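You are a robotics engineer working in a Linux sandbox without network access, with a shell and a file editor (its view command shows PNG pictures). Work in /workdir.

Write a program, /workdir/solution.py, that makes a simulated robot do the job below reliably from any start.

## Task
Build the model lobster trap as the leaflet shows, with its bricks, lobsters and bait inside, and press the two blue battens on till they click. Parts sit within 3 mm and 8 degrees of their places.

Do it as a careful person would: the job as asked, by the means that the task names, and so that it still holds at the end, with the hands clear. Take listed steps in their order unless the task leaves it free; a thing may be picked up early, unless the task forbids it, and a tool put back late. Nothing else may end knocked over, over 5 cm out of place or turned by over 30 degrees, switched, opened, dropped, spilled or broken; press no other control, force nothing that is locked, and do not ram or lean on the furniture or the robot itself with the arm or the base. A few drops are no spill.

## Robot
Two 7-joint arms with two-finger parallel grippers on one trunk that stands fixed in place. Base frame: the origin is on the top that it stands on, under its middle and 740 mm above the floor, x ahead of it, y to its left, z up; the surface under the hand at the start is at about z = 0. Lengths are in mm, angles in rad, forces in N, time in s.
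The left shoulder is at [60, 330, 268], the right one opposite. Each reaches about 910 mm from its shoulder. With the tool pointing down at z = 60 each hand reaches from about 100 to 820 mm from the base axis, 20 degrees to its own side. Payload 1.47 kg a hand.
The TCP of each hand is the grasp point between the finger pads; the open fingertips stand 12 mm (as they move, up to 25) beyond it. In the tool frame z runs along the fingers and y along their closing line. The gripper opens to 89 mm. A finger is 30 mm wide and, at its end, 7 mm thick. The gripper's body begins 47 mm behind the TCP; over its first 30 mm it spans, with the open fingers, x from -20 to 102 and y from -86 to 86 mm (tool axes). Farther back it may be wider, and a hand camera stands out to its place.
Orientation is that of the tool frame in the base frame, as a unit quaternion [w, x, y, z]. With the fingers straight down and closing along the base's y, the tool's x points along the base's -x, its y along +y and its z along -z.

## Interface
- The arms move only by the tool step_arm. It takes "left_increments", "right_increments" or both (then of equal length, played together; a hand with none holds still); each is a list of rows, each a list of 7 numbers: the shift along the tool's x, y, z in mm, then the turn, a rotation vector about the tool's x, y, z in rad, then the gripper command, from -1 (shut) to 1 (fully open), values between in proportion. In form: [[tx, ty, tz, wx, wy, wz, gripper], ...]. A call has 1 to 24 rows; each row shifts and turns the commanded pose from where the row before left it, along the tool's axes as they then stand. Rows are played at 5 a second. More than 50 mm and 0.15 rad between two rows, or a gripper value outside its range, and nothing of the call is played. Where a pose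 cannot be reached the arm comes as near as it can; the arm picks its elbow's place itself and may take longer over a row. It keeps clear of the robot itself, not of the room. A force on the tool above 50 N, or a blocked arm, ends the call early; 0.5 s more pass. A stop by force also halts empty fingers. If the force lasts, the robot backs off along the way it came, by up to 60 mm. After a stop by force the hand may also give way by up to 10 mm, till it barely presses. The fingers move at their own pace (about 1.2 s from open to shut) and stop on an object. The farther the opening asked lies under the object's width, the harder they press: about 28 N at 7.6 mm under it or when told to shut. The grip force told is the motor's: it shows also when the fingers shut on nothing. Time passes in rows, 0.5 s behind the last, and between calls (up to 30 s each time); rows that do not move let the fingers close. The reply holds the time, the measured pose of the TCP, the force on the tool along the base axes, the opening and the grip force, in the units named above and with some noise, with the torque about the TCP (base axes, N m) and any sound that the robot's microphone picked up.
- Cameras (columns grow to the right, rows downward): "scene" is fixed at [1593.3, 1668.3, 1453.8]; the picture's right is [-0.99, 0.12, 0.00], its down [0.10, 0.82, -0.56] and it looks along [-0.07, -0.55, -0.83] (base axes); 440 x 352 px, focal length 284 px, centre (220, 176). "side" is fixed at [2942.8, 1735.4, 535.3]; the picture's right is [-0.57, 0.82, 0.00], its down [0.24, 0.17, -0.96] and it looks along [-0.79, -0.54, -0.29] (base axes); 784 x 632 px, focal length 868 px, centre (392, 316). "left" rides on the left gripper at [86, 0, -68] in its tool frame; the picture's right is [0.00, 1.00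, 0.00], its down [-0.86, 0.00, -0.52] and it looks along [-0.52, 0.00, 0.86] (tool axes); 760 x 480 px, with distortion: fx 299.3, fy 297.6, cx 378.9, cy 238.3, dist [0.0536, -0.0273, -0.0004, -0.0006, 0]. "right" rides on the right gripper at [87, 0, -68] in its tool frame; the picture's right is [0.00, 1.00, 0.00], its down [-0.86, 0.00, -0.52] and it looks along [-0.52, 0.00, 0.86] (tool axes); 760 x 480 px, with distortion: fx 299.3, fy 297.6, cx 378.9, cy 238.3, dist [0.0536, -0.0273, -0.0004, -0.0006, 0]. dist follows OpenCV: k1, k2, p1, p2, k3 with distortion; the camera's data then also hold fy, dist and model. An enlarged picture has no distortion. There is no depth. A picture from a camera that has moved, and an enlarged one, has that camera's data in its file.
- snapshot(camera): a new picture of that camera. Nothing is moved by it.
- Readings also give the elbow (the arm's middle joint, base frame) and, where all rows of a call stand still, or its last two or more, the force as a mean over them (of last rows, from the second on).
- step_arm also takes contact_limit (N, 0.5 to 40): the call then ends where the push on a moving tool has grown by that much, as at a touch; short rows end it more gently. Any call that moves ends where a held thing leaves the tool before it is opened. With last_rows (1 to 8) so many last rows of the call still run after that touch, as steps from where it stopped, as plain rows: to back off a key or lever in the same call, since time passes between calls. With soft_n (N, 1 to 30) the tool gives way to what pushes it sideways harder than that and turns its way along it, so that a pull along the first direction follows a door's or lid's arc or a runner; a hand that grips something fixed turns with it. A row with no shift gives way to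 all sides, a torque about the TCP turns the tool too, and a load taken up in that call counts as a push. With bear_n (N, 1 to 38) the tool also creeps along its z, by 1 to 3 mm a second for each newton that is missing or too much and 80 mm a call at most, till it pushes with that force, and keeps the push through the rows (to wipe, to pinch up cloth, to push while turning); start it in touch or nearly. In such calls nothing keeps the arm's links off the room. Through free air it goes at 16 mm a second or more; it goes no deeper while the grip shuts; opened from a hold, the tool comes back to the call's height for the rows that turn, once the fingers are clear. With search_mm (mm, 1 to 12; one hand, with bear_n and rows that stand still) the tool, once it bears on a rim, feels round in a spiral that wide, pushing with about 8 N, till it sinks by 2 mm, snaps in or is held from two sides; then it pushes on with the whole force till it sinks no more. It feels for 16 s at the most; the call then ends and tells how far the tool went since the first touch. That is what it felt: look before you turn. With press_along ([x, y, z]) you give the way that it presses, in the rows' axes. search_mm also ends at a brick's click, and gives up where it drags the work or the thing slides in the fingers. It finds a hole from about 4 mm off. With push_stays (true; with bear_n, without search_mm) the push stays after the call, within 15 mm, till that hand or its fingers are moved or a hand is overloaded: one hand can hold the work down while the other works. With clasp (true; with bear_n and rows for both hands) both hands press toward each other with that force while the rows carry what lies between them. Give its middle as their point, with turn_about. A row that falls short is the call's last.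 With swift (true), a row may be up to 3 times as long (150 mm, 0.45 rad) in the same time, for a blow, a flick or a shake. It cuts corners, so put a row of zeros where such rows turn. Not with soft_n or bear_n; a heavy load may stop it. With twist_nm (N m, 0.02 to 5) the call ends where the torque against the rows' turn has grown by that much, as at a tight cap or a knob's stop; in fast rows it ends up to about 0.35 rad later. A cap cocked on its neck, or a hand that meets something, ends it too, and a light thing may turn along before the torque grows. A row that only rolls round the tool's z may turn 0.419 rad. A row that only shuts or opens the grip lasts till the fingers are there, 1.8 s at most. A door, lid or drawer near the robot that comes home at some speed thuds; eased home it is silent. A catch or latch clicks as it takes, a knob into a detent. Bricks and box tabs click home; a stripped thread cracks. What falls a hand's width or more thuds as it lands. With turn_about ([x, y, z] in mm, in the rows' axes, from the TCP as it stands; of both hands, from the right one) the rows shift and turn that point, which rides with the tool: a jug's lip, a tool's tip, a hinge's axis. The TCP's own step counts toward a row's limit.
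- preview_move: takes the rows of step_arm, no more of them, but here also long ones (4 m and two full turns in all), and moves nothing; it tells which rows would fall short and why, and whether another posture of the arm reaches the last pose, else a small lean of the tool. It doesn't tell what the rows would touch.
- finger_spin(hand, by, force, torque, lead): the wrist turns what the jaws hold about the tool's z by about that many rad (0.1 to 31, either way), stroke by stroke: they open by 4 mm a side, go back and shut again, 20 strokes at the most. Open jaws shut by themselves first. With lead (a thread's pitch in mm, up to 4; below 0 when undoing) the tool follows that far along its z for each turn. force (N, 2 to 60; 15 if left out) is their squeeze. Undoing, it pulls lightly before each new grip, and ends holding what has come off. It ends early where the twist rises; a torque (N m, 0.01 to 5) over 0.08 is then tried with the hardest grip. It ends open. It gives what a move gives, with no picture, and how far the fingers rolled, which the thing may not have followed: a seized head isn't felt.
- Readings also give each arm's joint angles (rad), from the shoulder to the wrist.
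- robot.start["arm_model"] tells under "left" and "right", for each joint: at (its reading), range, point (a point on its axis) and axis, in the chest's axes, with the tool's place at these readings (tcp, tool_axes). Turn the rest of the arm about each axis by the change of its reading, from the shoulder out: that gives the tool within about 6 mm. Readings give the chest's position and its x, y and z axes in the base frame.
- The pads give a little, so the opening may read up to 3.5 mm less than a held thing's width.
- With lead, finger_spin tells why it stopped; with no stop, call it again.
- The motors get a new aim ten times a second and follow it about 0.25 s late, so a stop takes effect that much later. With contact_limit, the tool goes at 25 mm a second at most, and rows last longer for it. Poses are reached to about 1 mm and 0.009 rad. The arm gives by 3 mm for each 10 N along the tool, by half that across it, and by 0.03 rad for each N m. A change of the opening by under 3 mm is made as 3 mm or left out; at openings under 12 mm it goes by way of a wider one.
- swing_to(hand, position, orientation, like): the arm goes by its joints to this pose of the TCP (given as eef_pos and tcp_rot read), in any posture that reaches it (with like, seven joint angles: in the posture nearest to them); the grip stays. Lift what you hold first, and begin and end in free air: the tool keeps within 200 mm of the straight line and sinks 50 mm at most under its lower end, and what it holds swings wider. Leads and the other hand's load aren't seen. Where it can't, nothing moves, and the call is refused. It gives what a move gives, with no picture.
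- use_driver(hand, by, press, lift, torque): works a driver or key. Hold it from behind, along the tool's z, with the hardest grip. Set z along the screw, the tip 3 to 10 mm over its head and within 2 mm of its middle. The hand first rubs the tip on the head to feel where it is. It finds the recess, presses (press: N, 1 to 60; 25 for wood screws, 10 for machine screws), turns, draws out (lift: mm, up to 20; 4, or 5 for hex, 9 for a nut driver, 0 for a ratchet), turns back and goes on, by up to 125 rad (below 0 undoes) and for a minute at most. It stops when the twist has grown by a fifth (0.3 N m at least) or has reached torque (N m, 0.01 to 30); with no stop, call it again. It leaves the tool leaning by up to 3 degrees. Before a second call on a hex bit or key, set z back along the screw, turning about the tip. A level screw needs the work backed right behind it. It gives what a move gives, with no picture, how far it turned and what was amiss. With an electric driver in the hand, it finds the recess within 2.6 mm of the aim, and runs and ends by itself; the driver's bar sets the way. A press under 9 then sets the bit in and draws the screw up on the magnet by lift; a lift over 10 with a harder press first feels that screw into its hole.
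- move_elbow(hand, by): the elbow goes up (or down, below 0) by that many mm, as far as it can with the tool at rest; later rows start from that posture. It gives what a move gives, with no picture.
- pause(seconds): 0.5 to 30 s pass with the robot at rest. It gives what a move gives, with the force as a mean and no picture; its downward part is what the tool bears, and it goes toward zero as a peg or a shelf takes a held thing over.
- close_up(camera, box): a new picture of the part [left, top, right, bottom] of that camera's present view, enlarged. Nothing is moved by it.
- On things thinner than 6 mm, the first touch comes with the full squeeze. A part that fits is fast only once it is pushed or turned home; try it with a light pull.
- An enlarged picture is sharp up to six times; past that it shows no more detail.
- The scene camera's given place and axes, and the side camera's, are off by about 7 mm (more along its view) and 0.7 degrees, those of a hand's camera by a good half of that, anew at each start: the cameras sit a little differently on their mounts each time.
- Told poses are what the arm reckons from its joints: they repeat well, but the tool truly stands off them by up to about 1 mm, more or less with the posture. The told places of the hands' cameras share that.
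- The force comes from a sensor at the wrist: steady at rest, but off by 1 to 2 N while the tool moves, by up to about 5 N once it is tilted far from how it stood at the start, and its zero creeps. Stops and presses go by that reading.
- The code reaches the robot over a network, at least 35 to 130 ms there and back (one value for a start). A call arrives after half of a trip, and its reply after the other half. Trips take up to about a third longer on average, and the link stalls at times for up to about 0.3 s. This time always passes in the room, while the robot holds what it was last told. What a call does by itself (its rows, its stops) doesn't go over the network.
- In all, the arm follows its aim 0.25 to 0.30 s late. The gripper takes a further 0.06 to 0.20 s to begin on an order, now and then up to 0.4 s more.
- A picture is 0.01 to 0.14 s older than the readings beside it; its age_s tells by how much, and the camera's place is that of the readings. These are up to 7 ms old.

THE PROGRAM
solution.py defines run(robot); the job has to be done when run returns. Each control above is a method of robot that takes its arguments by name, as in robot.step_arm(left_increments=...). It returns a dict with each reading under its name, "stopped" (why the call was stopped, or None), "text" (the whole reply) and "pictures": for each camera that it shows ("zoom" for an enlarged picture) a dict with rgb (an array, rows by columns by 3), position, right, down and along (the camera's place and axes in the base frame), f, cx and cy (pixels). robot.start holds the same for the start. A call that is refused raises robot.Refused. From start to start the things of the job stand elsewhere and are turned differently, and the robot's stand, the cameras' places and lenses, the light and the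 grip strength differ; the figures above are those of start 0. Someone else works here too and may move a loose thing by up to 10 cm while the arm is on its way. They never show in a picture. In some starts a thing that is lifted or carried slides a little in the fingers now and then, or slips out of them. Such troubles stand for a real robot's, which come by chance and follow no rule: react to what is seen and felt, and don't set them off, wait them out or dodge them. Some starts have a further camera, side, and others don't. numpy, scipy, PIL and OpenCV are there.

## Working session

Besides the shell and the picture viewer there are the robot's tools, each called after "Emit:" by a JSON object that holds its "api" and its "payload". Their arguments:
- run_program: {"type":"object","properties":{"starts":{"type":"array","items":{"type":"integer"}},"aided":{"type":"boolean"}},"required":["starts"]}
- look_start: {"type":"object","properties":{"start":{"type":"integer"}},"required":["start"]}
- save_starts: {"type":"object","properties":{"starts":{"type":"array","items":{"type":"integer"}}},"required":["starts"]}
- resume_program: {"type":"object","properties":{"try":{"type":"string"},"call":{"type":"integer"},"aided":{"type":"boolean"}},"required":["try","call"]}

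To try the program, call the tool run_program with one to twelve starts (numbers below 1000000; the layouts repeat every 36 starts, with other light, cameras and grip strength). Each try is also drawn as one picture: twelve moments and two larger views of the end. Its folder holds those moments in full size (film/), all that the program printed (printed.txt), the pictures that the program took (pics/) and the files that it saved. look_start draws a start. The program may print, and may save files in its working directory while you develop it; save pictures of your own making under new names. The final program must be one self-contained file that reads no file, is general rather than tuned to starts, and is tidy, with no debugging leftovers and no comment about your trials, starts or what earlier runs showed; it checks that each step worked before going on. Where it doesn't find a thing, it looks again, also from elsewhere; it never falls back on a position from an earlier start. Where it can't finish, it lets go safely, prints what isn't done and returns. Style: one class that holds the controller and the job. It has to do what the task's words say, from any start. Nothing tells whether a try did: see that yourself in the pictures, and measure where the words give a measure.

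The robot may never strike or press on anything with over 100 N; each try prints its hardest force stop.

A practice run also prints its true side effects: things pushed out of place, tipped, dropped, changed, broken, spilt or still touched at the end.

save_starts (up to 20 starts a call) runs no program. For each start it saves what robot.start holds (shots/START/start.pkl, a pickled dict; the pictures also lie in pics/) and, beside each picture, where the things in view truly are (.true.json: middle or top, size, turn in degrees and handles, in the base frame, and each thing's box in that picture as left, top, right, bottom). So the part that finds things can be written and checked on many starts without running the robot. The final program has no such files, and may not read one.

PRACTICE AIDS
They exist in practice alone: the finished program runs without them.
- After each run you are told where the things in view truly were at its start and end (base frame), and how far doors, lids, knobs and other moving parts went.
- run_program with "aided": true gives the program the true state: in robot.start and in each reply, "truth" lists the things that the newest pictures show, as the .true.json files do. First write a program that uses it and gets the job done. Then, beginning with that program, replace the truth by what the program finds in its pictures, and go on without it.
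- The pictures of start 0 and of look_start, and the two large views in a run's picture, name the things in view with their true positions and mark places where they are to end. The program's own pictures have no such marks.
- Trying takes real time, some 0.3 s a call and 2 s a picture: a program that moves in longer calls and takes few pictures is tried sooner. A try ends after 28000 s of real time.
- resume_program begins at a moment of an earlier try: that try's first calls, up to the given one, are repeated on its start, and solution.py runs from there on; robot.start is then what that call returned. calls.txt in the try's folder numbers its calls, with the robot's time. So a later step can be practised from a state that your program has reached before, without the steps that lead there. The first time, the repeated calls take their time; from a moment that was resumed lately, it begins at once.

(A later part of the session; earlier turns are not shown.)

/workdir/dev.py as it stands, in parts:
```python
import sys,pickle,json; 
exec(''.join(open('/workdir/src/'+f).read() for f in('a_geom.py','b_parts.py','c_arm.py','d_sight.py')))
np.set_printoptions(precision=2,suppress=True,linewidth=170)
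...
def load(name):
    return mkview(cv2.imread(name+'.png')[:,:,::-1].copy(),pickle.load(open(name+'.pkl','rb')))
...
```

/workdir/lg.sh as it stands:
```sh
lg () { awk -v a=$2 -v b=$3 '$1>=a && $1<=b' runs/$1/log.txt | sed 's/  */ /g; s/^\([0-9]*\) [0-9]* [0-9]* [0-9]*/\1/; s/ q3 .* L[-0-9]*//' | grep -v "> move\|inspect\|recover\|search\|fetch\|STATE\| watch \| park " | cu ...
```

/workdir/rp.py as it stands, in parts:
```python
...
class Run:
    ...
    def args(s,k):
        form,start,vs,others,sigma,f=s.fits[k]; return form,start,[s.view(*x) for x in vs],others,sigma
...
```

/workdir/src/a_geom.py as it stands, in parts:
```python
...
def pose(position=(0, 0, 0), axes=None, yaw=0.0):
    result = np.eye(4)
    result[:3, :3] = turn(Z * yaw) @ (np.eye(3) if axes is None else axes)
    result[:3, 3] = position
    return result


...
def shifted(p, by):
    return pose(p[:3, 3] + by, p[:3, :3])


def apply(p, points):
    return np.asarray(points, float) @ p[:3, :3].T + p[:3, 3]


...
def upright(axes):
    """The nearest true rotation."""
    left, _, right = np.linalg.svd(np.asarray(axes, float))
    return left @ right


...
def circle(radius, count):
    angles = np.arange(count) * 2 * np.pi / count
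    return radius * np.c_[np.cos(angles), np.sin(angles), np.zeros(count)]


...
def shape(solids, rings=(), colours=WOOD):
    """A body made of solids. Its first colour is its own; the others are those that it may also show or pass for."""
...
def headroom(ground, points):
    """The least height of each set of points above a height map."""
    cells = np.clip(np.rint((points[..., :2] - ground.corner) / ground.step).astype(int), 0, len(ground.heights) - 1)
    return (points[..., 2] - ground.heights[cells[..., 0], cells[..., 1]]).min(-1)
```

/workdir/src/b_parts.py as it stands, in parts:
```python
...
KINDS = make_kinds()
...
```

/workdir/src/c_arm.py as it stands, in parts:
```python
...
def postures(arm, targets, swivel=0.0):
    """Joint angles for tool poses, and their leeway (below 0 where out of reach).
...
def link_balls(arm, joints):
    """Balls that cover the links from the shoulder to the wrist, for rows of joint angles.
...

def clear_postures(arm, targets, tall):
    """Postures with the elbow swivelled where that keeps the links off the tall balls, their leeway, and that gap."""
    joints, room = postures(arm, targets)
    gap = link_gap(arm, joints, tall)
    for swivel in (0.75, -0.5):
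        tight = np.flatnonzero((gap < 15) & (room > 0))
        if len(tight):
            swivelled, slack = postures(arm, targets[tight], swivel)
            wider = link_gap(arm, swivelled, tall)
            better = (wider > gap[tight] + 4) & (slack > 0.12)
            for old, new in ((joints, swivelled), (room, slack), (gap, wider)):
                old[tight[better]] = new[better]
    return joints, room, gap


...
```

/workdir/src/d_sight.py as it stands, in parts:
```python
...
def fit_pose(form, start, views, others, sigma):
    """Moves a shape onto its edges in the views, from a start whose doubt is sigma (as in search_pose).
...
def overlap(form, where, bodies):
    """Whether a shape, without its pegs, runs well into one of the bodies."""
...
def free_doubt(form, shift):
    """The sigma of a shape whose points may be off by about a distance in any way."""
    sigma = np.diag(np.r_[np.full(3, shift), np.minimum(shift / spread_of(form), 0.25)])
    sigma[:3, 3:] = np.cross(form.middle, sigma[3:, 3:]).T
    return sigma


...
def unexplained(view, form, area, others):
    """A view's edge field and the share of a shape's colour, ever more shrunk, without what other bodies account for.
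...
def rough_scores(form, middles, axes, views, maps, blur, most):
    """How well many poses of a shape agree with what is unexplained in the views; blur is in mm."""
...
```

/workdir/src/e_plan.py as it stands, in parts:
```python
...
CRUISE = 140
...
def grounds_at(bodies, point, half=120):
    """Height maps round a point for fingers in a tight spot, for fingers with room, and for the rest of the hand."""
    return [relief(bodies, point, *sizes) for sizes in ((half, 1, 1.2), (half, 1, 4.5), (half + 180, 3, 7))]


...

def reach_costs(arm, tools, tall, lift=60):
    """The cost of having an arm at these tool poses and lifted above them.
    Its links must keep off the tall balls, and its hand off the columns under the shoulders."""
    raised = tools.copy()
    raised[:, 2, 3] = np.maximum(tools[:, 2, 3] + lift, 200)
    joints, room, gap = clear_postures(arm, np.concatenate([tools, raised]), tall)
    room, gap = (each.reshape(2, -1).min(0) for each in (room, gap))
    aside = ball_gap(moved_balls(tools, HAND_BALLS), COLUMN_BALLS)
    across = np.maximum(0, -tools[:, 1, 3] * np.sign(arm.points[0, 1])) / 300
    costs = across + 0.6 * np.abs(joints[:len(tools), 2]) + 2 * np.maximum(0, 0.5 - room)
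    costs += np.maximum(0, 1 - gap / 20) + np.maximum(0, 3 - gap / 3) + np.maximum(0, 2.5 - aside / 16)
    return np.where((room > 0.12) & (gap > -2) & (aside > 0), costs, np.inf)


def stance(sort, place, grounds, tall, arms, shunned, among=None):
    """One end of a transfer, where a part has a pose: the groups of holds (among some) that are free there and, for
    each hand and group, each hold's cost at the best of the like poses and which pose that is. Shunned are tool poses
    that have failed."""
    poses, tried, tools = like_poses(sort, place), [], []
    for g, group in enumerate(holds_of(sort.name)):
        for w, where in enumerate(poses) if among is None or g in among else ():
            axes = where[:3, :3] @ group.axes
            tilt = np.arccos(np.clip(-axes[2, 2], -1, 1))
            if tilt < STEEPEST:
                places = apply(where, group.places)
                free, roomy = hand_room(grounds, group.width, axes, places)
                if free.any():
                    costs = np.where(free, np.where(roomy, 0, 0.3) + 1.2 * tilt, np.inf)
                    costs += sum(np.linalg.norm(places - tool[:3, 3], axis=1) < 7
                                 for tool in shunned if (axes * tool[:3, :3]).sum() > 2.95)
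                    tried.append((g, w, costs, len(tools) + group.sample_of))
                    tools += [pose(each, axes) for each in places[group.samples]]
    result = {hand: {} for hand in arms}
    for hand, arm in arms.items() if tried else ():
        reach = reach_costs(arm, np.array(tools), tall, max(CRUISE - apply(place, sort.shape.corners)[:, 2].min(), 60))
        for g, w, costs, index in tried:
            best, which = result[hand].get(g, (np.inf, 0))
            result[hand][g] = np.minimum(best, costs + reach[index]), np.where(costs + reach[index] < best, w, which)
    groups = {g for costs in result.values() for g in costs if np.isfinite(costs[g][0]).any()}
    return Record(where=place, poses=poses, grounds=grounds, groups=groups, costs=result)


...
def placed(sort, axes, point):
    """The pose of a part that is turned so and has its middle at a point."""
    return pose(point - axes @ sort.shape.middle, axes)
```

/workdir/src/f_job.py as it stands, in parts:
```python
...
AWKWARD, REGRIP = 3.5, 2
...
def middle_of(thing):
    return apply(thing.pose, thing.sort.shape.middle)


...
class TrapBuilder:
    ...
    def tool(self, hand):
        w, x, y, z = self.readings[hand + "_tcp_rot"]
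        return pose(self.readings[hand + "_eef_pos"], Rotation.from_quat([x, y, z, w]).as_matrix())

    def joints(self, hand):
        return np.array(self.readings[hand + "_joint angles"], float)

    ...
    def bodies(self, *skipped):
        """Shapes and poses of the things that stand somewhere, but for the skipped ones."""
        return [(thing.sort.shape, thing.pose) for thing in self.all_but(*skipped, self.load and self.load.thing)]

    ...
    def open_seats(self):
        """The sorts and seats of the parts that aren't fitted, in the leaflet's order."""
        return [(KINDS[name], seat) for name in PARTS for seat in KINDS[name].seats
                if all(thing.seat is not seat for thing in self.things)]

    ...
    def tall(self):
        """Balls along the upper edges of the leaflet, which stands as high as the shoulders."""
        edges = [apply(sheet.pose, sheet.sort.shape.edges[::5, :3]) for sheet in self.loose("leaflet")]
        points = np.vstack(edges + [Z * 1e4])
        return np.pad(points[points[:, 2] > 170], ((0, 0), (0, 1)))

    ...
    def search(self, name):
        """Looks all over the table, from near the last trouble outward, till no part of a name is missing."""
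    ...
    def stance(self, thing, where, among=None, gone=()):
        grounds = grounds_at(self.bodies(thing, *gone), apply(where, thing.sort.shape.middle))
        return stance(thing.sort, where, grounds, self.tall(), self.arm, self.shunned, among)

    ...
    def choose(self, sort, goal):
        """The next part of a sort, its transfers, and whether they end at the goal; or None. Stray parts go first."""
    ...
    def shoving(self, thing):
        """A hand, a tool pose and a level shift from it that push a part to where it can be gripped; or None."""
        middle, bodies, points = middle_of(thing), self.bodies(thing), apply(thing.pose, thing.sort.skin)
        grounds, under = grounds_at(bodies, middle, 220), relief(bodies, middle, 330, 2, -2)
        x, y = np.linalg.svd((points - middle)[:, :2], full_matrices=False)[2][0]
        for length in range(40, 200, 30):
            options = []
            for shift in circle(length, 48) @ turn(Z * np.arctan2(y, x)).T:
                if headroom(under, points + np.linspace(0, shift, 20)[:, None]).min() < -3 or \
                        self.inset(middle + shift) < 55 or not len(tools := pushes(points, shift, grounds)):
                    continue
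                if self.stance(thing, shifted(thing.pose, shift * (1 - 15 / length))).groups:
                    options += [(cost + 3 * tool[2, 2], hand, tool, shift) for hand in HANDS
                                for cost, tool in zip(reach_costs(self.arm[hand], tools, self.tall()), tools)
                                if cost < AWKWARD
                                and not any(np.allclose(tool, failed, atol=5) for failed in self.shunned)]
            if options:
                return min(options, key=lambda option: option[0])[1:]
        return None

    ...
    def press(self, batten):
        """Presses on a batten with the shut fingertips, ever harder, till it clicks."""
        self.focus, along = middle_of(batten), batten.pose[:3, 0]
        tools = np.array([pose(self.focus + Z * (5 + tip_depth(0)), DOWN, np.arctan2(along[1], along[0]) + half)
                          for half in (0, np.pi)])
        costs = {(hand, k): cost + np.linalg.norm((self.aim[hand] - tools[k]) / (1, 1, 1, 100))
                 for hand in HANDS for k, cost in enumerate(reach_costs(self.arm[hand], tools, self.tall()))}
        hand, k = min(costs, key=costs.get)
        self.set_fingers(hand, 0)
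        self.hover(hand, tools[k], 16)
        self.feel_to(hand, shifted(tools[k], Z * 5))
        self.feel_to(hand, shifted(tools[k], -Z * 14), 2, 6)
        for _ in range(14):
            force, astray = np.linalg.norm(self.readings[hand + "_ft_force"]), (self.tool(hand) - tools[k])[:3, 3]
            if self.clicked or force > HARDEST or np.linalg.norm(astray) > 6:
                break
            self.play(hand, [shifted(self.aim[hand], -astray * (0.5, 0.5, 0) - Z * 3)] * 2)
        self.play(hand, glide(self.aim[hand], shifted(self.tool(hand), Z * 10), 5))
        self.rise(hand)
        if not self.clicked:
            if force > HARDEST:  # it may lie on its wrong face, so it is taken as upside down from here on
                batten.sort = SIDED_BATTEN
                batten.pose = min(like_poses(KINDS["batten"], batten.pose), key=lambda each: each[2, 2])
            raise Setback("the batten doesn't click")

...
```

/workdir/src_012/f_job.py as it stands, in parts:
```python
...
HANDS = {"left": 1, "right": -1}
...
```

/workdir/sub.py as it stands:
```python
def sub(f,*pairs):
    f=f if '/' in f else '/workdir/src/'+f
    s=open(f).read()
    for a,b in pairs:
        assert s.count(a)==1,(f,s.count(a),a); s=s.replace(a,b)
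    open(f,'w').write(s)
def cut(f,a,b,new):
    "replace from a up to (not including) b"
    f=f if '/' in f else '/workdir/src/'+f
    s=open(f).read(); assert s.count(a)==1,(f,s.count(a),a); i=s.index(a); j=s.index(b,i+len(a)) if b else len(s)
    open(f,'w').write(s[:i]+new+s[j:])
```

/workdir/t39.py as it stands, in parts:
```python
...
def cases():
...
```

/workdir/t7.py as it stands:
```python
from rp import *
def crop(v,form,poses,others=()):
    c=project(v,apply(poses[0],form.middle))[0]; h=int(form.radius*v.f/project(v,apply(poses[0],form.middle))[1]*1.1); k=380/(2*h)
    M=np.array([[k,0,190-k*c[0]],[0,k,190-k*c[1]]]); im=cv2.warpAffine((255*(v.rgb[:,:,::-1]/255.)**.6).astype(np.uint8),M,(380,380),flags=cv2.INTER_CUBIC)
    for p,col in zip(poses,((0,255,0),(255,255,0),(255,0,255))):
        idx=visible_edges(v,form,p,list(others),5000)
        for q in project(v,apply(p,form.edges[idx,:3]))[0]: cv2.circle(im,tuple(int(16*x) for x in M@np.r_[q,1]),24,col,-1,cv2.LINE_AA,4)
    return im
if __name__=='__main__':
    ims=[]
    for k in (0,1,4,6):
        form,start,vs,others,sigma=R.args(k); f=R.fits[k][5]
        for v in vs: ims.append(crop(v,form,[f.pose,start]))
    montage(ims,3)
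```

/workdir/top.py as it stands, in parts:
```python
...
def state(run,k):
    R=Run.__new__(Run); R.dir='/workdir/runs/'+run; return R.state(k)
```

View /workdir/v/a.png

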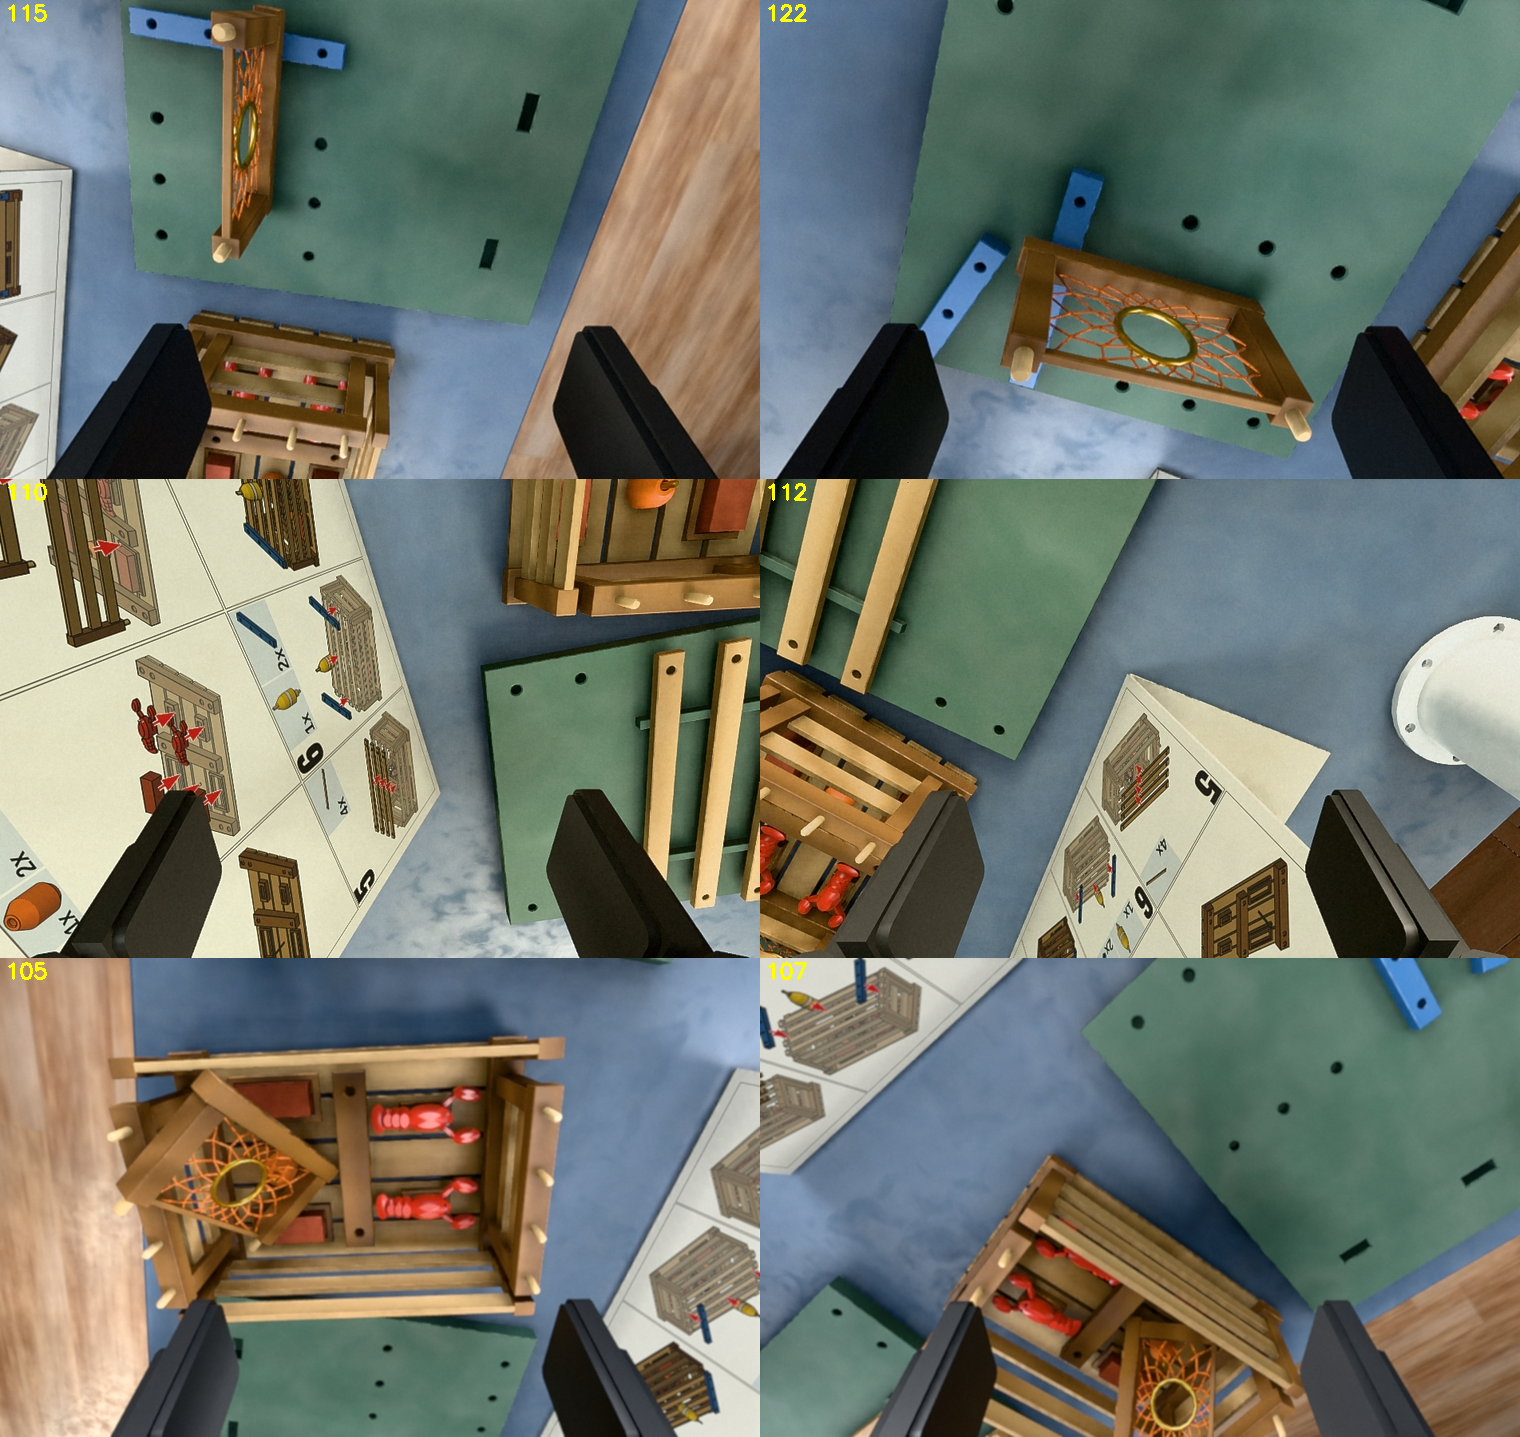

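```bash
cd /workdir && cat t_fall.py; cat t38.py; tail -45 v/fall.txt | cut -c1-140; cat top.py | head -30; python - <<'E'
import pickle
t=pickle.load(open('/workdir/runs/035_start273/truth105.pkl','rb'))
print([x for x in t if 'net' in str(x)])
E
```

```text
"t_fall.py RUN name x y views.. : offline test of the fallen-part finder"
from t7 import *
def test(run,name,point,ns,state=None):
    R=Run(run); st=state or max(int(f.split('state')[-1][:-4]) for f in glob.glob(R.dir+'/state*.pkl')); b=R.state(st)
    d=pickle.load(open(R.dir+'/state%d.pkl'%st,'rb'))
    vs=[R.view(n) for n in ns]
    for v in vs: v.pose=twisted(v.told,b.mount[v.hand]); v.cast=d['cast'][v.hand]
    others=[(f,w,0) for f,w in b.bodies()]; t=time.process_time()
    fits=locate_fallen(KINDS[name],vs,b.area_round(np.r_[point,0],260),others)
    print(run,name,'%.1fs'%(time.process_time()-t),[('%.2f/%.2f'%(f.share,f.tint),apply(f.pose,KINDS[name].shape.middle).round(),f.pose[:3,2].round(2)) for f in fits[:3]])
    return [crop(v,KINDS[name].shape,[fits[0].pose]) for v in vs[:2]] if fits else []
if __name__=='__main__':
    montage(test('012_start1','side panel',(387,-245),(103,104,105))+test('012_start6','bead',(506,45),(46,47,49)),4)
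from rp import *
R=Run('023_start39')
for k in (256,260,266,291,306):
    form,start,vs,others,area=R.args(k); t=time.time()
    r=locate_fallen(KINDS['lath'],vs,area,others)
    print(k,' '.join('%.2f/%.2f%s'%(f.share,f.tint,apply(f.pose,form.middle).round()) for f in r),'%.1fs'%(time.time()-t))
    if len(sys.argv)>1:
        for tilt in (-.122,.122):
            w=placed(KINDS['lath'],turn(Z*np.radians(145))@turn(Y*tilt),np.array([476,-117,118.]))
            f=fit_pose(form,w,vs,others,free_doubt(form,w,2)); maps=[unexplained(v,form,area,others) for v in vs]
            sc=lambda p,b,m:rough_scores(form,np.float32([apply(p,form.middle)]),np.float32([p[:3,:3]]),vs,maps,b,m)[0]
            print('    true %.2f/%.2f'%(f.share,f.tint),apply(f.pose,form.middle),'rough %.3f %.3f'%(sc(f.pose,5,240),sc(f.pose,1,240)),'found %.3f %.3f'%(sc(r[0].pose,5,240),sc(r[0].pose,1,240)) if r else '')
014_start2 84 side panel want [] got [ 439. -168.   43.] g 0.29 4.2s none
014_start2 86 side panel want [] got [ 721. -117.   45.] g 0.22 3.6s none
014_start3 216 buoy want [205. 311.  53.] got  g 0.00 4.0s MISS
014_start3 72 buoy want [] got  g 0.00 4.0s none
014_start3 79 buoy want [] got  g 0.00 4.4s none
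014_start3 80 buoy want [] got  g 0.00 4.4s none
014_start7 24 bead want [510.  86.  21.] got [510.  88.  20.] g 1.13 4.4s ok
014_start8 119 end frame want [434.  65.  61.] got [434.  65.  61.] g 1.25 4.8s ok
014_start9 100 side panel want [] got  g 0.00 4.4s none
014_start9 95 side panel want [] got [522. 189.  79.] g 0.32 4.6s none
014_start9 97 lath want [] got  g 0.00 4.2s none
015_start3 199 lath want [514. 175.   4.] got [514. 175.   3.] g 1.31 4.4s ok
019_start19 37 lath want [ 624. -343.   30.  578. -340.   30.  532. -338.   30.] got [ 623. -342.   30.] g 1.17 3.3s ok
019_start19 42 bead want [] got  g 0.00 4.7s none
019_start19 44 lath want [ 624. -343.   30.  578. -340.   30.  532. -338.   30.] got [ 532. -337.   29.] g 1.24 4.2s ok
019_start19 46 bead want [] got  g 0.00 4.6s none
019_start19 48 lath want [ 624. -343.   30.  578. -340.   30.  532. -338.   30.] got [ 532. -337.   29.] g 1.24 4.3s ok
019_start19 50 bead want [] got [ 557. -171.   23.] g 0.12 4.2s none
019_start19 52 lath want [ 624. -343.   30.  578. -340.   30.] got [ 578. -340.   30.] g 1.12 4.2s ok
019_start19 64 bead want [548. 305.  32.] got [549. 306.  32.] g 1.22 3.4s ok
019_start23 118 end frame want [158. 181.  38.] got [158. 182.  37.] g 1.25 4.0s ok
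023_start133 228 buoy want [] got [539. 168.  40.] g 0.54 3.7s none
023_start133 232 buoy want [] got [540. 626.  10.] g 0.42 3.5s none
023_start133 236 buoy want [] got [536. 122. 122.] g 0.46 4.3s none
023_start39 256 lath want [ 476. -117.  118.] got [ 476. -120.  117.] g 1.32 4.3s ok
023_start39 260 lath want [ 476. -117.  118.] got [ 475. -121.  117.] g 1.26 4.2s ok
023_start39 262 lath want [] got [616. 139.   1.] g 0.43 4.0s none
023_start39 266 lath want [ 476. -117.  118.] got [444. -96. 112.] g 0.87 4.2s FALSE
023_start39 269 lath want [] got [510. 250.  -2.] g 0.50 3.4s none
023_start39 275 lath want [] got  g 0.00 4.0s none
023_start39 291 lath want [ 476. -117.  118.] got [ 475. -120.  117.] g 1.21 5.2s ok
023_start39 306 lath want [ 476. -117.  118.] got [ 475. -120.  116.] g 1.27 4.4s ok
from rp import *
def topview(b,centre,half=260,extra=(),out='v/a.png'):
    g=relief(b.bodies(),centre,half,1,0); im=cv2.applyColorMap(np.uint8(np.clip(g.heights*2,0,255)),cv2.COLORMAP_TURBO)
    for pts,col in extra:
        for p in pts: cv2.circle(im,(int(p[1]-g.corner[1]),int(p[0]-g.corner[0])),1,col,-1)
    cv2.imwrite(out,cv2.resize(im[::-1,::-1],None,fx=1.4,fy=1.4))
def state(run,k):
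    R=Run.__new__(Run); R.dir='/workdir/runs/'+run; return R.state(k)
[{'name': 'net frame', 'centre': [624.0, -105.0, 72.0], 'size': [16.0, 136.0, 94.0], 'yaw': -20.0, 'tilt': 105, 'foot_top_z': [6.0, 137.0]}]
```

```bash
cd /workdir && grep -l "want" t*.py; cat t39.py t39.sh; cat > t57.py <<'E'
from rp import *
def true_pose(sort,t,vs,others):
    form=sort.shape; best=[]; rng=np.random.default_rng(0)
    axes=Rotation.random(400000,random_state=0).as_matrix(); axes=np.float32(axes[np.abs(np.degrees(np.arccos(axes[:,2,2]))-t.get('tilt',0))<5][:8000])
    area=np.float32((np.array(t['centre'])+circle(260,12))[:,:2]); maps=[unexplained(v,form,area,others) for v in vs]
    sc=rough_scores(form,np.float32([t['centre']]*len(axes)),axes,vs,maps,3,240)
    fits=[fit_pose(form,placed(sort,upright(axes[k]),np.array(t['centre'])),vs,others,free_doubt(form,2)) for k in np.argsort(-sc)[:40:8]]
    return max(fits,key=grade)
if __name__=='__main__':
  for run,ks in (('035_start264',(173,181)),('035_start273',(151,154,160,165)),('035_start265',(187,190))):
    R=Run(run); sort=KINDS['net frame']
    for k in ks:
        form,start,vs,others,area=R.args(k)
        t=[x for v in vs for f in glob.glob(R.dir+'/truth%d.pkl'%v.n) for x in pickle.load(open(f,'rb')) if x['name']=='net frame']
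        if not t: print(run,k,'not in view'); continue
        f=true_pose(sort,t[0],vs,others); maps=[unexplained(v,form,area,others) for v in vs]
        sc=lambda p,b,m:rough_scores(form,np.float32([apply(p,form.middle)]),np.float32([p[:3,:3]]),vs,maps,b,m)[0]
        print(run,k,t[0]['centre'],t[0].get('tilt'),'true %.2f/%.2f'%(f.share,f.tint),apply(f.pose,form.middle).round(),'ov',overlap(form,f.pose,others),'rough %.3f %.3f %.3f'%(sc(f.pose,5,48),sc(f.pose,5,240),sc(f.pose,1,240)),'found %.3f %.3f %.3f'%(sc(start,5,48),sc(start,5,240),sc(start,1,240)))
E
python t57.py
```

```text
t39.py
"regression set for locate_fallen: t39.py part nparts"
from rp import *
import re
from acc import NAMES
def cases():
    out=[]
    for d in sorted(glob.glob('runs/01[459]_start*')+glob.glob('runs/02*_start*')):
        L=[l for l in open(d+'/log.txt') if re.search(r' fallen #',l)]
        if not L or not glob.glob(d+'/truth*.pkl'): continue
        R=Run(d[5:]); npos=nneg=0
        for l in L:
            m=re.search(r'fallen #(\d+) ([a-z ]+) \[([\d, ]+)\]',l); k,name=int(m[1]),m[2]
            if k>=len(R.fits): continue
            form,start,vs,others,area,f=R.fits[k]; tr={}
            if not isinstance(area,np.ndarray) or area.ndim!=2: continue
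            for n,*_ in vs:
                try:
                    for t in pickle.load(open(d+'/truth%d.pkl'%n,'rb')):
                        if t['name']==NAMES.get(name,name) and 'centre' in t: tr[tuple(t['centre'])]=1
                except FileNotFoundError: pass
            known=[apply(w,fm.middle) for fm,w,*_ in others if fm.corners.shape==form.corners.shape and np.allclose(fm.corners,form.corners,atol=2)]
            want=[c for c in tr if all(np.linalg.norm(c-q)>12 for q in known) and cv2.pointPolygonTest(np.float32(area),c[:2],True)>0 and c[2]>-20]
            if want and npos<5: npos+=1; out.append((d[5:],k,name,want))
            elif not want and nneg<3 and name!='batten': nneg+=1; out.append((d[5:],k,name,want))
    return out
if __name__=='__main__':
    import os
    if not os.path.exists('v/cases.pkl'): pickle.dump(cases(),open('v/cases.pkl','wb'))
    C=pickle.load(open('v/cases.pkl','rb')); Rs={}
    if len(sys.argv)==1: print(len(C)); sys.exit()
    for run,k,name,want in C[int(sys.argv[1])::int(sys.argv[2])]:
        if run not in Rs: Rs={run:Run(run)}
        _,start,vs,others,area=Rs[run].args(k); sort=KINDS[name]; t=time.process_time()
        others=[(next((s.shape for s in KINDS.values() if s.shape.corners.shape==f.corners.shape and np.allclose(s.shape.corners,f.corners,atol=2)),f),w,g) for f,w,g in others]
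        r=locate_fallen(sort,vs,area,others); t=time.process_time()-t
        err=min([np.linalg.norm(apply(r[0].pose,sort.shape.middle)-c) for c in want],default=999) if r else 999; g=grade(r[0]) if r else 0
        print(run,k,name,'want',np.array(want).ravel().round(),'got',apply(r[0].pose,sort.shape.middle).round() if r else '','g %.2f %.1fs'%(g,t),'FALSE' if g>.775 and err>8 else 'MISS' if want and not(err<=8 and g>.775) else 'ok' if want else 'none',flush=True)
export OPENBLAS_NUM_THREADS=1; python t39.py 0 2 > v/f0.txt 2>&1 & python t39.py 1 2 > v/f1.txt 2>&1; wait; cat v/f0.txt v/f1.txt | sort > v/fall.txt; grep -v "ok$\|none$" v/fall.txt | sed 's/  */ /g'; echo ok $(grep -c "ok$" v/fall.txt) none $(grep -c "none$" v/fall.txt)
035_start264 173 [459.0, 261.0, 72.0] 174 true 0.78/0.98 [459. 262.  72.] ov False rough 0.244 0.296 0.494 found 0.263 0.292 0.326
035_start264 181 [459.0, 261.0, 72.0] 174 true 0.81/0.98 [459. 261.  72.] ov False rough 0.297 0.319 0.639 found 0.369 0.379 0.439
035_start273 151 [624.0, -105.0, 72.0] 105 true 0.72/0.99 [ 625. -105.   71.] ov False rough 0.151 0.182 0.259 found 0.182 0.189 0.219
035_start273 154 [624.0, -105.0, 72.0] 105 true 0.74/0.98 [ 625. -105.   72.] ov False rough 0.151 0.185 0.270 found 0.262 0.261 0.366
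035_start273 160 [624.0, -105.0, 72.0] 105 true 0.81/0.98 [ 624. -105.   71.] ov False rough 0.061 0.093 0.129 found 0.200 0.214 0.230
035_start273 165 [624.0, -105.0, 72.0] 105 true 0.40/0.92 [ 622. -108.   73.] ov False rough 0.170 0.178 0.206 found 0.205 0.237 0.275
035_start265 187 [478.0, 213.0, 54.0] 21 true 0.61/0.94 [478. 213.  54.] ov True rough 0.026 0.022 0.023 found 0.172 0.170 0.176
035_start265 190 [478.0, 213.0, 54.0] 21 true 0.46/0.99 [478. 210.  52.] ov False rough 0.065 0.069 0.073 found 0.163 0.171 0.177
```

```bash
cd /workdir && . ./lg.sh; lg 035_start266 459 464 300; grep -A1 -n "^ *46[23]\b" runs/035_start266/calls.txt | cut -c1-300; echo; lg 035_start259 149 155 400 | grep -v "^[0-9]* #"; echo;  lg 035_start259 204 280 150 | grep -v "> step\|> swin\| swing \|trap \[\|leaflet\|tray\| lath\|release"
```

```text
459 > step l 12 [564.7 475.3 190.4] e [-0.5 -0.4 0.3] F [-0.1 1. -0.1] g 30.0 
459 insert
459 FORCED DROP
460 > step l 17 [499.3 106.2 192.5] e [-0.6 0.2 -1.8] F [-0.3 0.8 -0.1] g 30.0 
461 > step l 1 [499.8 106.5 192.8] e [-0.2 0.6 -2.1] F [0.3 1.1 0.4] g 38.9 
462 > step l 1 [499.8 106.5 192.7] e [-0.2 0.6 -2. ] F [0.1 1.1 0.3] g 26.8 
463 SETBACK step_arm was refused: row 1 steps farther than a row can; nothing moved
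464 > step r 2 [407.7 -86.6 288.5] e [-0.1 0. 0. ] F [-1.8 0.5 -0.1] g 88.8 
462:462 1008.1 s step_arm
463:463 1009.4 s step_arm
464-464 1010.5 s step_arm

150 > step l 22 8 [693.6 259.1 56.5] e [-0.2 0.6 0.1] F [0.2 0.1 0.4] g 66.0 
152 > step l 2 8 [694.1 259.5 52.2] e [ 1.2 -0.1 -0.9] F [0.2 0.1 0.2] g 66.0 
153 > step l 8 8 [698.5 259.2 35.1] e [ 9. -0. -2.5] F [0.2 0.2 0.2] g 66.0 the left wrist leant on something, up to 27 N
154 > step l 1 [698.8 258.9 35.9] e [ 9.8 0.3 -2.8] F [0.1 0.3 0.1] g 56.1 the left wrist leant on something, up to 33 N
155 > step l 12 [694.4 260.5 167.1] e [ 0.4 -1.1 0.3] F [ 0.2 0.2 -0.4] g 56.1 the left wrist leant on something, up to 30 N
155 set_down [405. 587.5 25.72]

204 SETBACK the side panel slipped out of the fingers
206 review [523.5 -12.9 237.2]
212 locate #95 side panel [69, 70, 71] 0.21/0.81[521. -31. 52.] 0.20/0.79[533. -78. 52.] 0.18/0.79[503. -71. 52.]
212 fallen #96 side panel [69, 70, 71] 0.72/0.60[490. 3. 36.]
212 audit 
212 handover 
212 plan right 1.78 16 21 [489.76 3.44 35.81] z [ 0.07 -0. -1. ] to [480. 0. 200.] z [ 0. 0.71 -0.71] True
212 plan left 0.94 5 15 [489.76 3.44 35.81] z [ 0. -0.71 -0.71] to [553.88 65.29 54. ] z [-0. 0. -1.] True
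212 pick False
214 #97 side panel [72] sh 0.86 ti 1.00 n 704 d [ 0.62 0.45 -0.07] deg [-0.01 0.01 -0.06]
216 #98 side panel [73] sh 0.86 ti 1.00 n 499 d [-0.09 0.26 0.03] deg [ 0.01 -0.01 0.04]
220 hand_over 
224 #99 side panel [74, 75] sh 0.77 ti 0.95 n 884 d [ 0.23 -1.25 1.01] deg [0.77 0.13 0.15]
224 #100 side panel [74, 75] sh 0.69 ti 0.95 n 881 d [-0.38 -2.07 1.54] deg [-0.39 0.11 0.14]
226 #101 side panel [76] sh 0.92 ti 1.00 n 672 d [-0.54 0.99 1.3 ] deg [ 0.2 0.09 -0.24]
232 insert
238 #104 side panel [77, 78] sh 0.78 ti 0.70 n 1174 d [ 0.31 -0.66 -2.61] deg [0.08 0.03 0.05]
238 #105 side panel [77, 78] sh 0.79 ti 0.72 n 1045 d [-0.89 -2.05 -2.12] deg [-0.23 0.92 -0.16]
241 #107 side panel [79, 80] sh 0.85 ti 0.59 n 1201 d [ 0.04 -0.06 -1.04] deg [-0.04 0.15 -0.08]
241 #108 side panel [79, 80] sh 0.84 ti 0.59 n 1201 d [ 0.06 -0.05 -1.09] deg [-0.04 0.15 -0.07]
241 lower [553.97 65.62 108.14] False
245 confirm left [ 0. -80. 20.]
247 #111 side panel [81, 82] sh 0.86 ti 1.00 n 1361 d [ 0.69 -0.99 -3.75] deg [ 0.02 -0.03 0.16]
247 SETBACK the side panel doesn't sit in its seat
249 review [554.33 64.84 53.13]
256 #113 side panel [83, 84, 85] sh 0.87 ti 0.97 n 1948 d [-0.41 -0.04 -0.98] deg [-0.15 0.22 -0.08]
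256 #114 side panel [83, 84, 85] sh 0.81 ti 0.97 n 1961 d [ 0.21 0.01 -1.56] deg [-0.12 0.23 0.02]
256 audit 
256 plan left 0.01 5 15 [554.97 63.84 49.39] z [-0. -0. -1.] to [554.37 64.92 54. ] z [-0. 0. -1.] True
256 pick True
259 #115 side panel [86] sh 0.85 ti 1.00 n 738 d [-0.18 -0.77 0.01] deg [-0.09 0.41 0.14]
261 #116 side panel [87] sh 0.78 ti 0.99 n 691 d [-0.19 0.11 -0.03] deg [-0.06 0.32 0.02]
265 insert
268 #119 side panel [88, 89] sh 0.80 ti 0.72 n 1032 d [-1.06 -0.23 2.15] deg [-0.24 1.04 -0.1 ]
268 #120 side panel [88, 89] sh 0.78 ti 0.70 n 1171 d [0.12 1.1 1.76] deg [-0.07 0.22 -0. ]
271 #122 side panel [90, 91] sh 0.76 ti 0.50 n 1138 d [ 1.19 0.62 -0.85] deg [ 0.29 -1. 0.07]
271 #123 side panel [90, 91] sh 0.76 ti 0.52 n 1128 d [ 1.05 0.63 -0.76] deg [ 0.24 -0.85 0. ]
271 lower [554.47 64.67 103.25] False
275 confirm left [ 0. -80. 20.]
277 #126 side panel [92, 93] sh 0.85 ti 1.00 n 1667 d [-2.03 -0.5 -3.29] deg [-0.1 0.69 0.28]
277 SETBACK the side panel doesn't sit in its seat
279 review [553.51 65.05 52.74]
```

```bash
cd /workdir && . ./lg.sh; grep -c leant runs/0[23]*/log.txt | grep -v ":0"; grep -h leant runs/02[3-9]*/log.txt runs/03*/log.txt | sed 's/  */ /g; s/ e \[.*q3/ q3/' | cut -c1-150 | head -20; lg 035_start259 140 149 200 | grep "plan\|STATE"; grep "^15[0-4] .*> step" runs/035_start259/log.txt | grep -o "q3.*L[0-9]*"; ls runs/035_start259/state1*; cat > t58.py <<'E'
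from top import *
b=state('035_start259',int(sys.argv[1])); sort,seat=b.open_seats()[0]
thing,plans,final=b.choose(sort,b.floor.pose@seat); p=plans[0]; print(p.hand,p.tool)
arm=b.arm[p.hand]
for sw in (0,-.31):
    q,room=postures(arm,p.tool[None],sw); print(q,room); B=link_balls(arm,q)[0]
    for t in b.things:
        pts=apply(t.pose,t.sort.skin); g=(np.linalg.norm(B[:,None,:3]-pts,axis=2).min(1)-B[:,3])
        if g.min()<30: print(t.sort.name,middle_of(t),g.argmin(),g.min())
    print(B[9:].round().tolist())
E
python t58.py $(ls runs/035_start259/state14* | grep -o "14[0-9]")
```

```text
runs/023_start21/log.txt:1
runs/023_start53/log.txt:3
runs/024_start58/log.txt:12
runs/025_start37/log.txt:1
runs/025_start42/log.txt:17
runs/025_start43/log.txt:1
runs/033_start180/log.txt:3
runs/033_start183/log.txt:1
runs/035_start259/log.txt:3
316 643 78 1317 > swin r 0 [ 623.4 -417.3 355.1] q3 0.73 q7 -1.58 L30 the right upper arm leant on something, up to 12 N
95 239 51 503 > swin l 0 [621.6 367.3 338.3] q3 0.55 q7 1.68 L18 the left upper arm leant on something, up to 16 N | stops so far: 1 | stopped (left h
98 245 51 510 > step l 11 [457.1 547.9 315.6] q3 0.26 q7 1.88 L27 the left upper arm leant on something, up to 7 N | stops so far: 1
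164 381 62 759 > step l 1 [466.8 553.5 30.2] q3 -0.01 q7 0.53 L34 the left upper arm leant on something, up to 6 N | stops so far: 1
223 501 63 1384 > step l 10 [705.1 299.2 173.4] q3 -0.02 q7 0.23 L-4 the left upper arm leant on something, up to 7 N
224 505 63 1392 > step r 18 [545.5 -32.2 256.6] q3 0.73 q7 2.22 L74 the left upper arm leant on something, up to 9 N
225 506 63 1395 > move r 0 19.520242933946975 [545.7 -31.4 257.3] q3 0.57 q7 2.18 L72 the left upper arm leant on something, up to 11 N
227 511 63 1405 > step r 18 [617.4 93.4 257. ] q3 0.73 q7 0.53 L57 the left upper arm leant on something, up to 6 N
228 512 63 1407 > move r 0 24.630735223398858 [617.9 93.4 257.7] q3 0.48 q7 0.46 L55 the left upper arm leant on something, up to 5 N
230 517 63 1417 > step r 23 [441.4 93.2 256.9] q3 1.04 q7 -1.73 L73 the left upper arm leant on something, up to 12 N
231 519 63 1419 > move r 0 34.54860455552199 [441.5 93.1 256.7] q3 0.62 q7 -1.89 L71 the left upper arm leant on something, up to 9 N
233 524 64 1430 > step r 20 [ 379.6 -519.8 379.8] q3 -0.11 q7 -2.08 L86 the left upper arm leant on something, up to 11 N
305 706 69 1859 > step l 21 8 [706.2 308. 59.6] q3 0.59 q7 1.86 L7 the left upper arm leant on something, up to 6 N
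307 707 69 1862 > step l 2 8 [700.7 305.5 53.9] q3 0.59 q7 1.84 L8 the left upper arm leant on something, up to 9 N
308 709 69 1865 > step l 5 8 [699.1 305. 39.5] q3 0.58 q7 1.83 L8 the left upper arm leant on something, up to 6 N
311 716 69 1877 > step l 20 8 [711.3 306.9 138.1] q3 0.62 q7 1.85 L8 the left upper arm leant on something, up to 4 N
616 1470 318 2604 > step l 15 [181.7 492.3 257.2] q3 0.41 q7 1.62 L32 the left upper arm leant on something, up to 7 N
451 937 124 1933 > step l 20 8 [570.1 580. 67.9] q3 -0.27 q7 0.62 L-8 the left upper arm leant on something, up to 30 N
453 938 124 1937 > step l 2 8 [570. 578. 60.1] q3 -0.27 q7 0.62 L-10 the left upper arm leant on something, up to 42 N | hardest press of base, trunk 
454 939 124 1941 > step l 9 8 [570.4 578.7 52.6] q3 -0.26 q7 0.61 L-10 the left upper arm leant on something, up to 53 N | hardest press of base, trun
147 plan left 3.08 56 66 [707.83 258.89 11.62] z [ 0.71 -0.03 -0.71] to [405. 587.5 16.72] z [ 0. -0.71 -0.71] False
q3 -0.31 q7 0.38 L42
q3 -0.32 q7 0.37 L41
q3 -0.31 q7 0.38 L36
q3 -0.30 q7 0.38 L36
runs/035_start259/state125.pkl
runs/035_start259/state147.pkl
runs/035_start259/state167.pkl
runs/035_start259/state190.pkl
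left [[  0.71  -0.05   0.71 692.56]
 [ -0.03  -1.    -0.03 259.62]
 [  0.71   0.    -0.71  26.9 ]
 [  0.     0.     0.     1.  ]]
[[ 0.16  0.73  0.    2.11  0.17 -0.49 -0.07]] [1.05]
end frame [422.55 268.95  60.49] 16 -27.955213607194608
net frame [425.06 314.04  52.33] 16 -0.026233599055139223
[[291.0, 293.0, 452.0, 72.0], [338.0, 285.0, 431.0, 65.0], [384.0, 278.0, 409.0, 65.0], [400.0, 275.0, 357.0, 62.0], [416.0, 273.0, 305.0, 62.0], [432.0, 270.0, 252.0, 62.0], [448.0, 268.0, 200.0, 62.0], [464.0, 265.0, 148.0, 62.0], [444.0, 218.0, 217.0, 48.0], [464.0, 215.0, 150.0, 48.0], [526.0, 265.0, 140.0, 58.0], [587.0, 265.0, 133.0, 58.0]]
[[ 0.37  0.75 -0.31  2.11 -0.18 -0.49  0.37]] [1.05]
end frame [427.37 358.98  60.3 ] 16 6.336598563098889
end frame [422.55 268.95  60.49] 18 -17.238332165750894
net frame [425.06 314.04  52.33] 16 -9.809033060967927
[[286.0, 260.0, 448.0, 72.0], [334.0, 258.0, 428.0, 65.0], [381.0, 255.0, 407.0, 65.0], [399.0, 264.0, 356.0, 62.0], [416.0, 272.0, 305.0, 62.0], [434.0, 281.0, 254.0, 62.0], [452.0, 289.0, 202.0, 62.0], [469.0, 298.0, 151.0, 62.0], [432.0, 241.0, 204.0, 48.0], [454.0, 252.0, 138.0, 48.0], [528.0, 281.0, 142.0, 58.0], [587.0, 265.0, 133.0, 58.0]]
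```

```bash
cd /workdir && python - <<'E'
from sub import *
sub('c_arm.py',('''def clear_postures(''','''def wrist_room(arm, joints, ground):
    """How far the wrist stays above a height map, for rows of joint angles."""
    underside = np.vstack([circle(np.sin(angle), 12) - Z * np.cos(angle) for angle in (0.25, 0.7, 1.3)])
    balls = link_balls(arm, joints)[:, -5:, None]
    return headroom(ground, balls[..., :3] + balls[..., 3:] * underside).min(1)


def clear_postures('''))
sub('e_plan.py',('def reach_costs(arm, tools, tall, lift=60):','def reach_costs(arm, tools, tall, ground, lift=60):'),
('Its links must keep off the tall balls, and its hand off the columns under the shoulders.','Its links must keep off the tall balls, its wrist off the ground, and its hand off the shoulders\' columns.'),
('''    return np.where((room > 0.12) & (gap > -2) & (aside > 0), costs, np.inf)''','''    above = wrist_room(arm, joints[:len(tools)], ground)
    return np.where((room > 0.12) & (gap > -2) & (aside > 0) & (above > 0), costs, np.inf)'''),
('''        reach = reach_costs(arm, np.array(tools), tall, max(CRUISE - apply(place, sort.shape.corners)[:, 2].min(), 60))
''','''        reach = reach_costs(arm, np.array(tools), tall, grounds[2], lift)
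'''),
('''    result = {hand: {} for hand in arms}
''','''    result, lift = {hand: {} for hand in arms}, max(CRUISE - apply(place, sort.shape.corners)[:, 2].min(), 60)
'''))
sub('f_job.py',('''                if self.stance(thing, shifted(thing.pose, shift * (1 - 15 / length))).groups:
                    options += [(cost + 3 * tool[2, 2], hand, tool, shift) for hand in HANDS
                                for cost, tool in zip(reach_costs(self.arm[hand], tools, self.tall()), tools)
                                if cost < AWKWARD
                                and not any(np.allclose(tool, failed, atol=5) for failed in self.shunned)]
''','''                for hand in HANDS if self.stance(thing, shifted(thing.pose, shift * (1 - 15 / length))).groups else ():
                    for cost, tool in zip(reach_costs(self.arm[hand], tools, self.tall(), grounds[2]), tools):
                        if cost < AWKWARD and not any(np.allclose(tool, failed, atol=5) for failed in self.shunned):
                            options.append((cost + 3 * tool[2, 2], hand, tool, shift))
'''),
('''        costs = {(hand, k): cost''','''        ground = grounds_at(self.bodies(), self.focus)[2]
        costs = {(hand, k): cost'''),('tools, self.tall()))}','tools, self.tall(), ground))}'))
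sub('./t39.py',("glob.glob('runs/02*_start*')","glob.glob('runs/0[23]*_start*')"),
("re.search(r' fallen #',l)]","re.search(r' fallen ',l)]"),
("m=re.search(r'fallen #(\\d+) ([a-z ]+) \\[([\\d, ]+)\\]',l); k,name=int(m[1]),m[2]",
 "m=re.search(r'fallen (?:#(\\d+))? ([a-z ]+) \\[([\\d, ]+)\\]',l); name=m[2]; k=int(m[1]) if m[1] else max([k for k,r in enumerate(R.fits) if [x[0] for x in r[2]]==eval('['+m[3]+']') and np.shape(r[4])[1:]==(2,)],default=9999)"),
("if want and npos<5","if want and npos<8"),("nneg<3","nneg<2"))
E
cp v/cases.pkl v/cases_old.pkl; rm v/cases.pkl; time python t39.py; python - <<'E'
import pickle,collections
C=pickle.load(open('/workdir/v/cases.pkl','rb')); print(collections.Counter((c[2],bool(c[3])) for c in C))
E
```

```text
Traceback (most recent call last):
  File "/workdir/t39.py", line 28, in <module>
    if not os.path.exists('v/cases.pkl'): pickle.dump(cases(),open('v/cases.pkl','wb'))
                                                      ~~~~~^^
  File "/workdir/t39.py", line 8, in cases
    L=[l for l in open(d+'/log.txt') if re.search(r' fallen ',l)]
                  ~~~~^^^^^^^^^^^^^^
FileNotFoundError: [Errno 2] No such file or directory: 'runs/026_start1000/log.txt'

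real	0m2.487s
user	0m1.895s
sys	0m0.557s
Traceback (most recent call last):
  File "<stdin>", line 2, in <module>
FileNotFoundError: [Errno 2] No such file or directory: '/workdir/v/cases.pkl'
```

```bash
cd /workdir && python - <<'E'
from sub import *
sub('./t39.py',("        L=[l for","        if not glob.glob(d+'/log.txt'): continue\n        L=[l for"))
E
time python t39.py; python - <<'E'
import pickle,collections
C=pickle.load(open('/workdir/v/cases.pkl','rb')); print(collections.Counter((c[2],bool(c[3])) for c in C))
E
sed -i 's/^export/cd \/workdir; export/' t39.sh; time bash t39.sh | cut -c1-110; cp v/fall.txt v/fall_base.txt
```

```text
168
Counter({('net frame', True): 64, ('lath', True): 27, ('side panel', True): 23, ('end frame', True): 11, ('net frame', False): 10, ('lobster', True): 7, ('bead', True): 6, ('lath', False): 6, ('side panel', False): 4, ('buoy', False): 4, ('brick', True): 3, ('bead', False): 2, ('buoy', True): 1})
 ~~~~~~^^^^
 ~~~~~~^^^^
 ~~~~~~~^^^
 ~~~~~~~^^^
 ~~~~~~~~~~~~^^^
 ~~~~~~~~~~~~^^^
 _,start,vs,others,area=Rs[run].args(k); sort=KINDS[name]; t=time.process_time()
 _,start,vs,others,area=Rs[run].args(k); sort=KINDS[name]; t=time.process_time()
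 form,start,vs,others,sigma,f=s.fits[k]; return form,start,[s.view(*x) for x in vs],others,sigma
 form,start,vs,others,sigma,f=s.fits[k]; return form,start,[s.view(*x) for x in vs],others,sigma
 m=s.meta[n]; rgb=cv2.imread(s.files[n])[:,:,::-1].copy(); v=view_of(dict(m.picture,rgb=rgb),m.blockers); v.rg
 m=s.meta[n]; rgb=cv2.imread(s.files[n])[:,:,::-1].copy(); v=view_of(dict(m.picture,rgb=rgb),m.blockers); v.rg
 File "/workdir/rp.py", line 17, in view
 File "/workdir/rp.py", line 17, in view
 File "/workdir/rp.py", line 29, in args
 File "/workdir/rp.py", line 29, in args
 File "/workdir/t39.py", line 34, in <module>
 File "/workdir/t39.py", line 34, in <module>
IndexError: list index out of range
IndexError: list index out of range
Traceback (most recent call last):
Traceback (most recent call last):
ok 0 none 0
real	0m3.859s
user	0m2.984s
sys	0m0.639s

real	0m1.239s
user	0m2.050s
sys	0m0.153s
```

```bash
cd /workdir && for r in 014 015 019 023 024 025 027 028 029 031 032 033 034 035; do echo -n "$r: "; for d in runs/${r}_start*; do echo -n "$(ls $d/pics 2>/dev/null | grep -c png) "; done; echo; done
```

```text
014: 0 0 0 0 0 0 0 0 0 
015: 0 0 0 0 0 0 0 0 0 
019: 0 0 0 0 0 0 0 0 0 0 0 0 
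023: 0 0 0 0 0 0 0 0 0 0 0 0 
024: 0 0 0 0 0 0 0 0 0 0 0 0 
025: 0 0 0 0 0 0 0 0 0 0 0 0 
027: 22 
028: 27 
029: 147 
031: 25 
032: 18 
033: 216 200 195 220 194 194 182 226 139 192 178 195 
034: 168 160 178 163 173 166 171 197 163 168 185 174 
035: 195 195 134 175 182 244 195 159 185 193 200 188 
```

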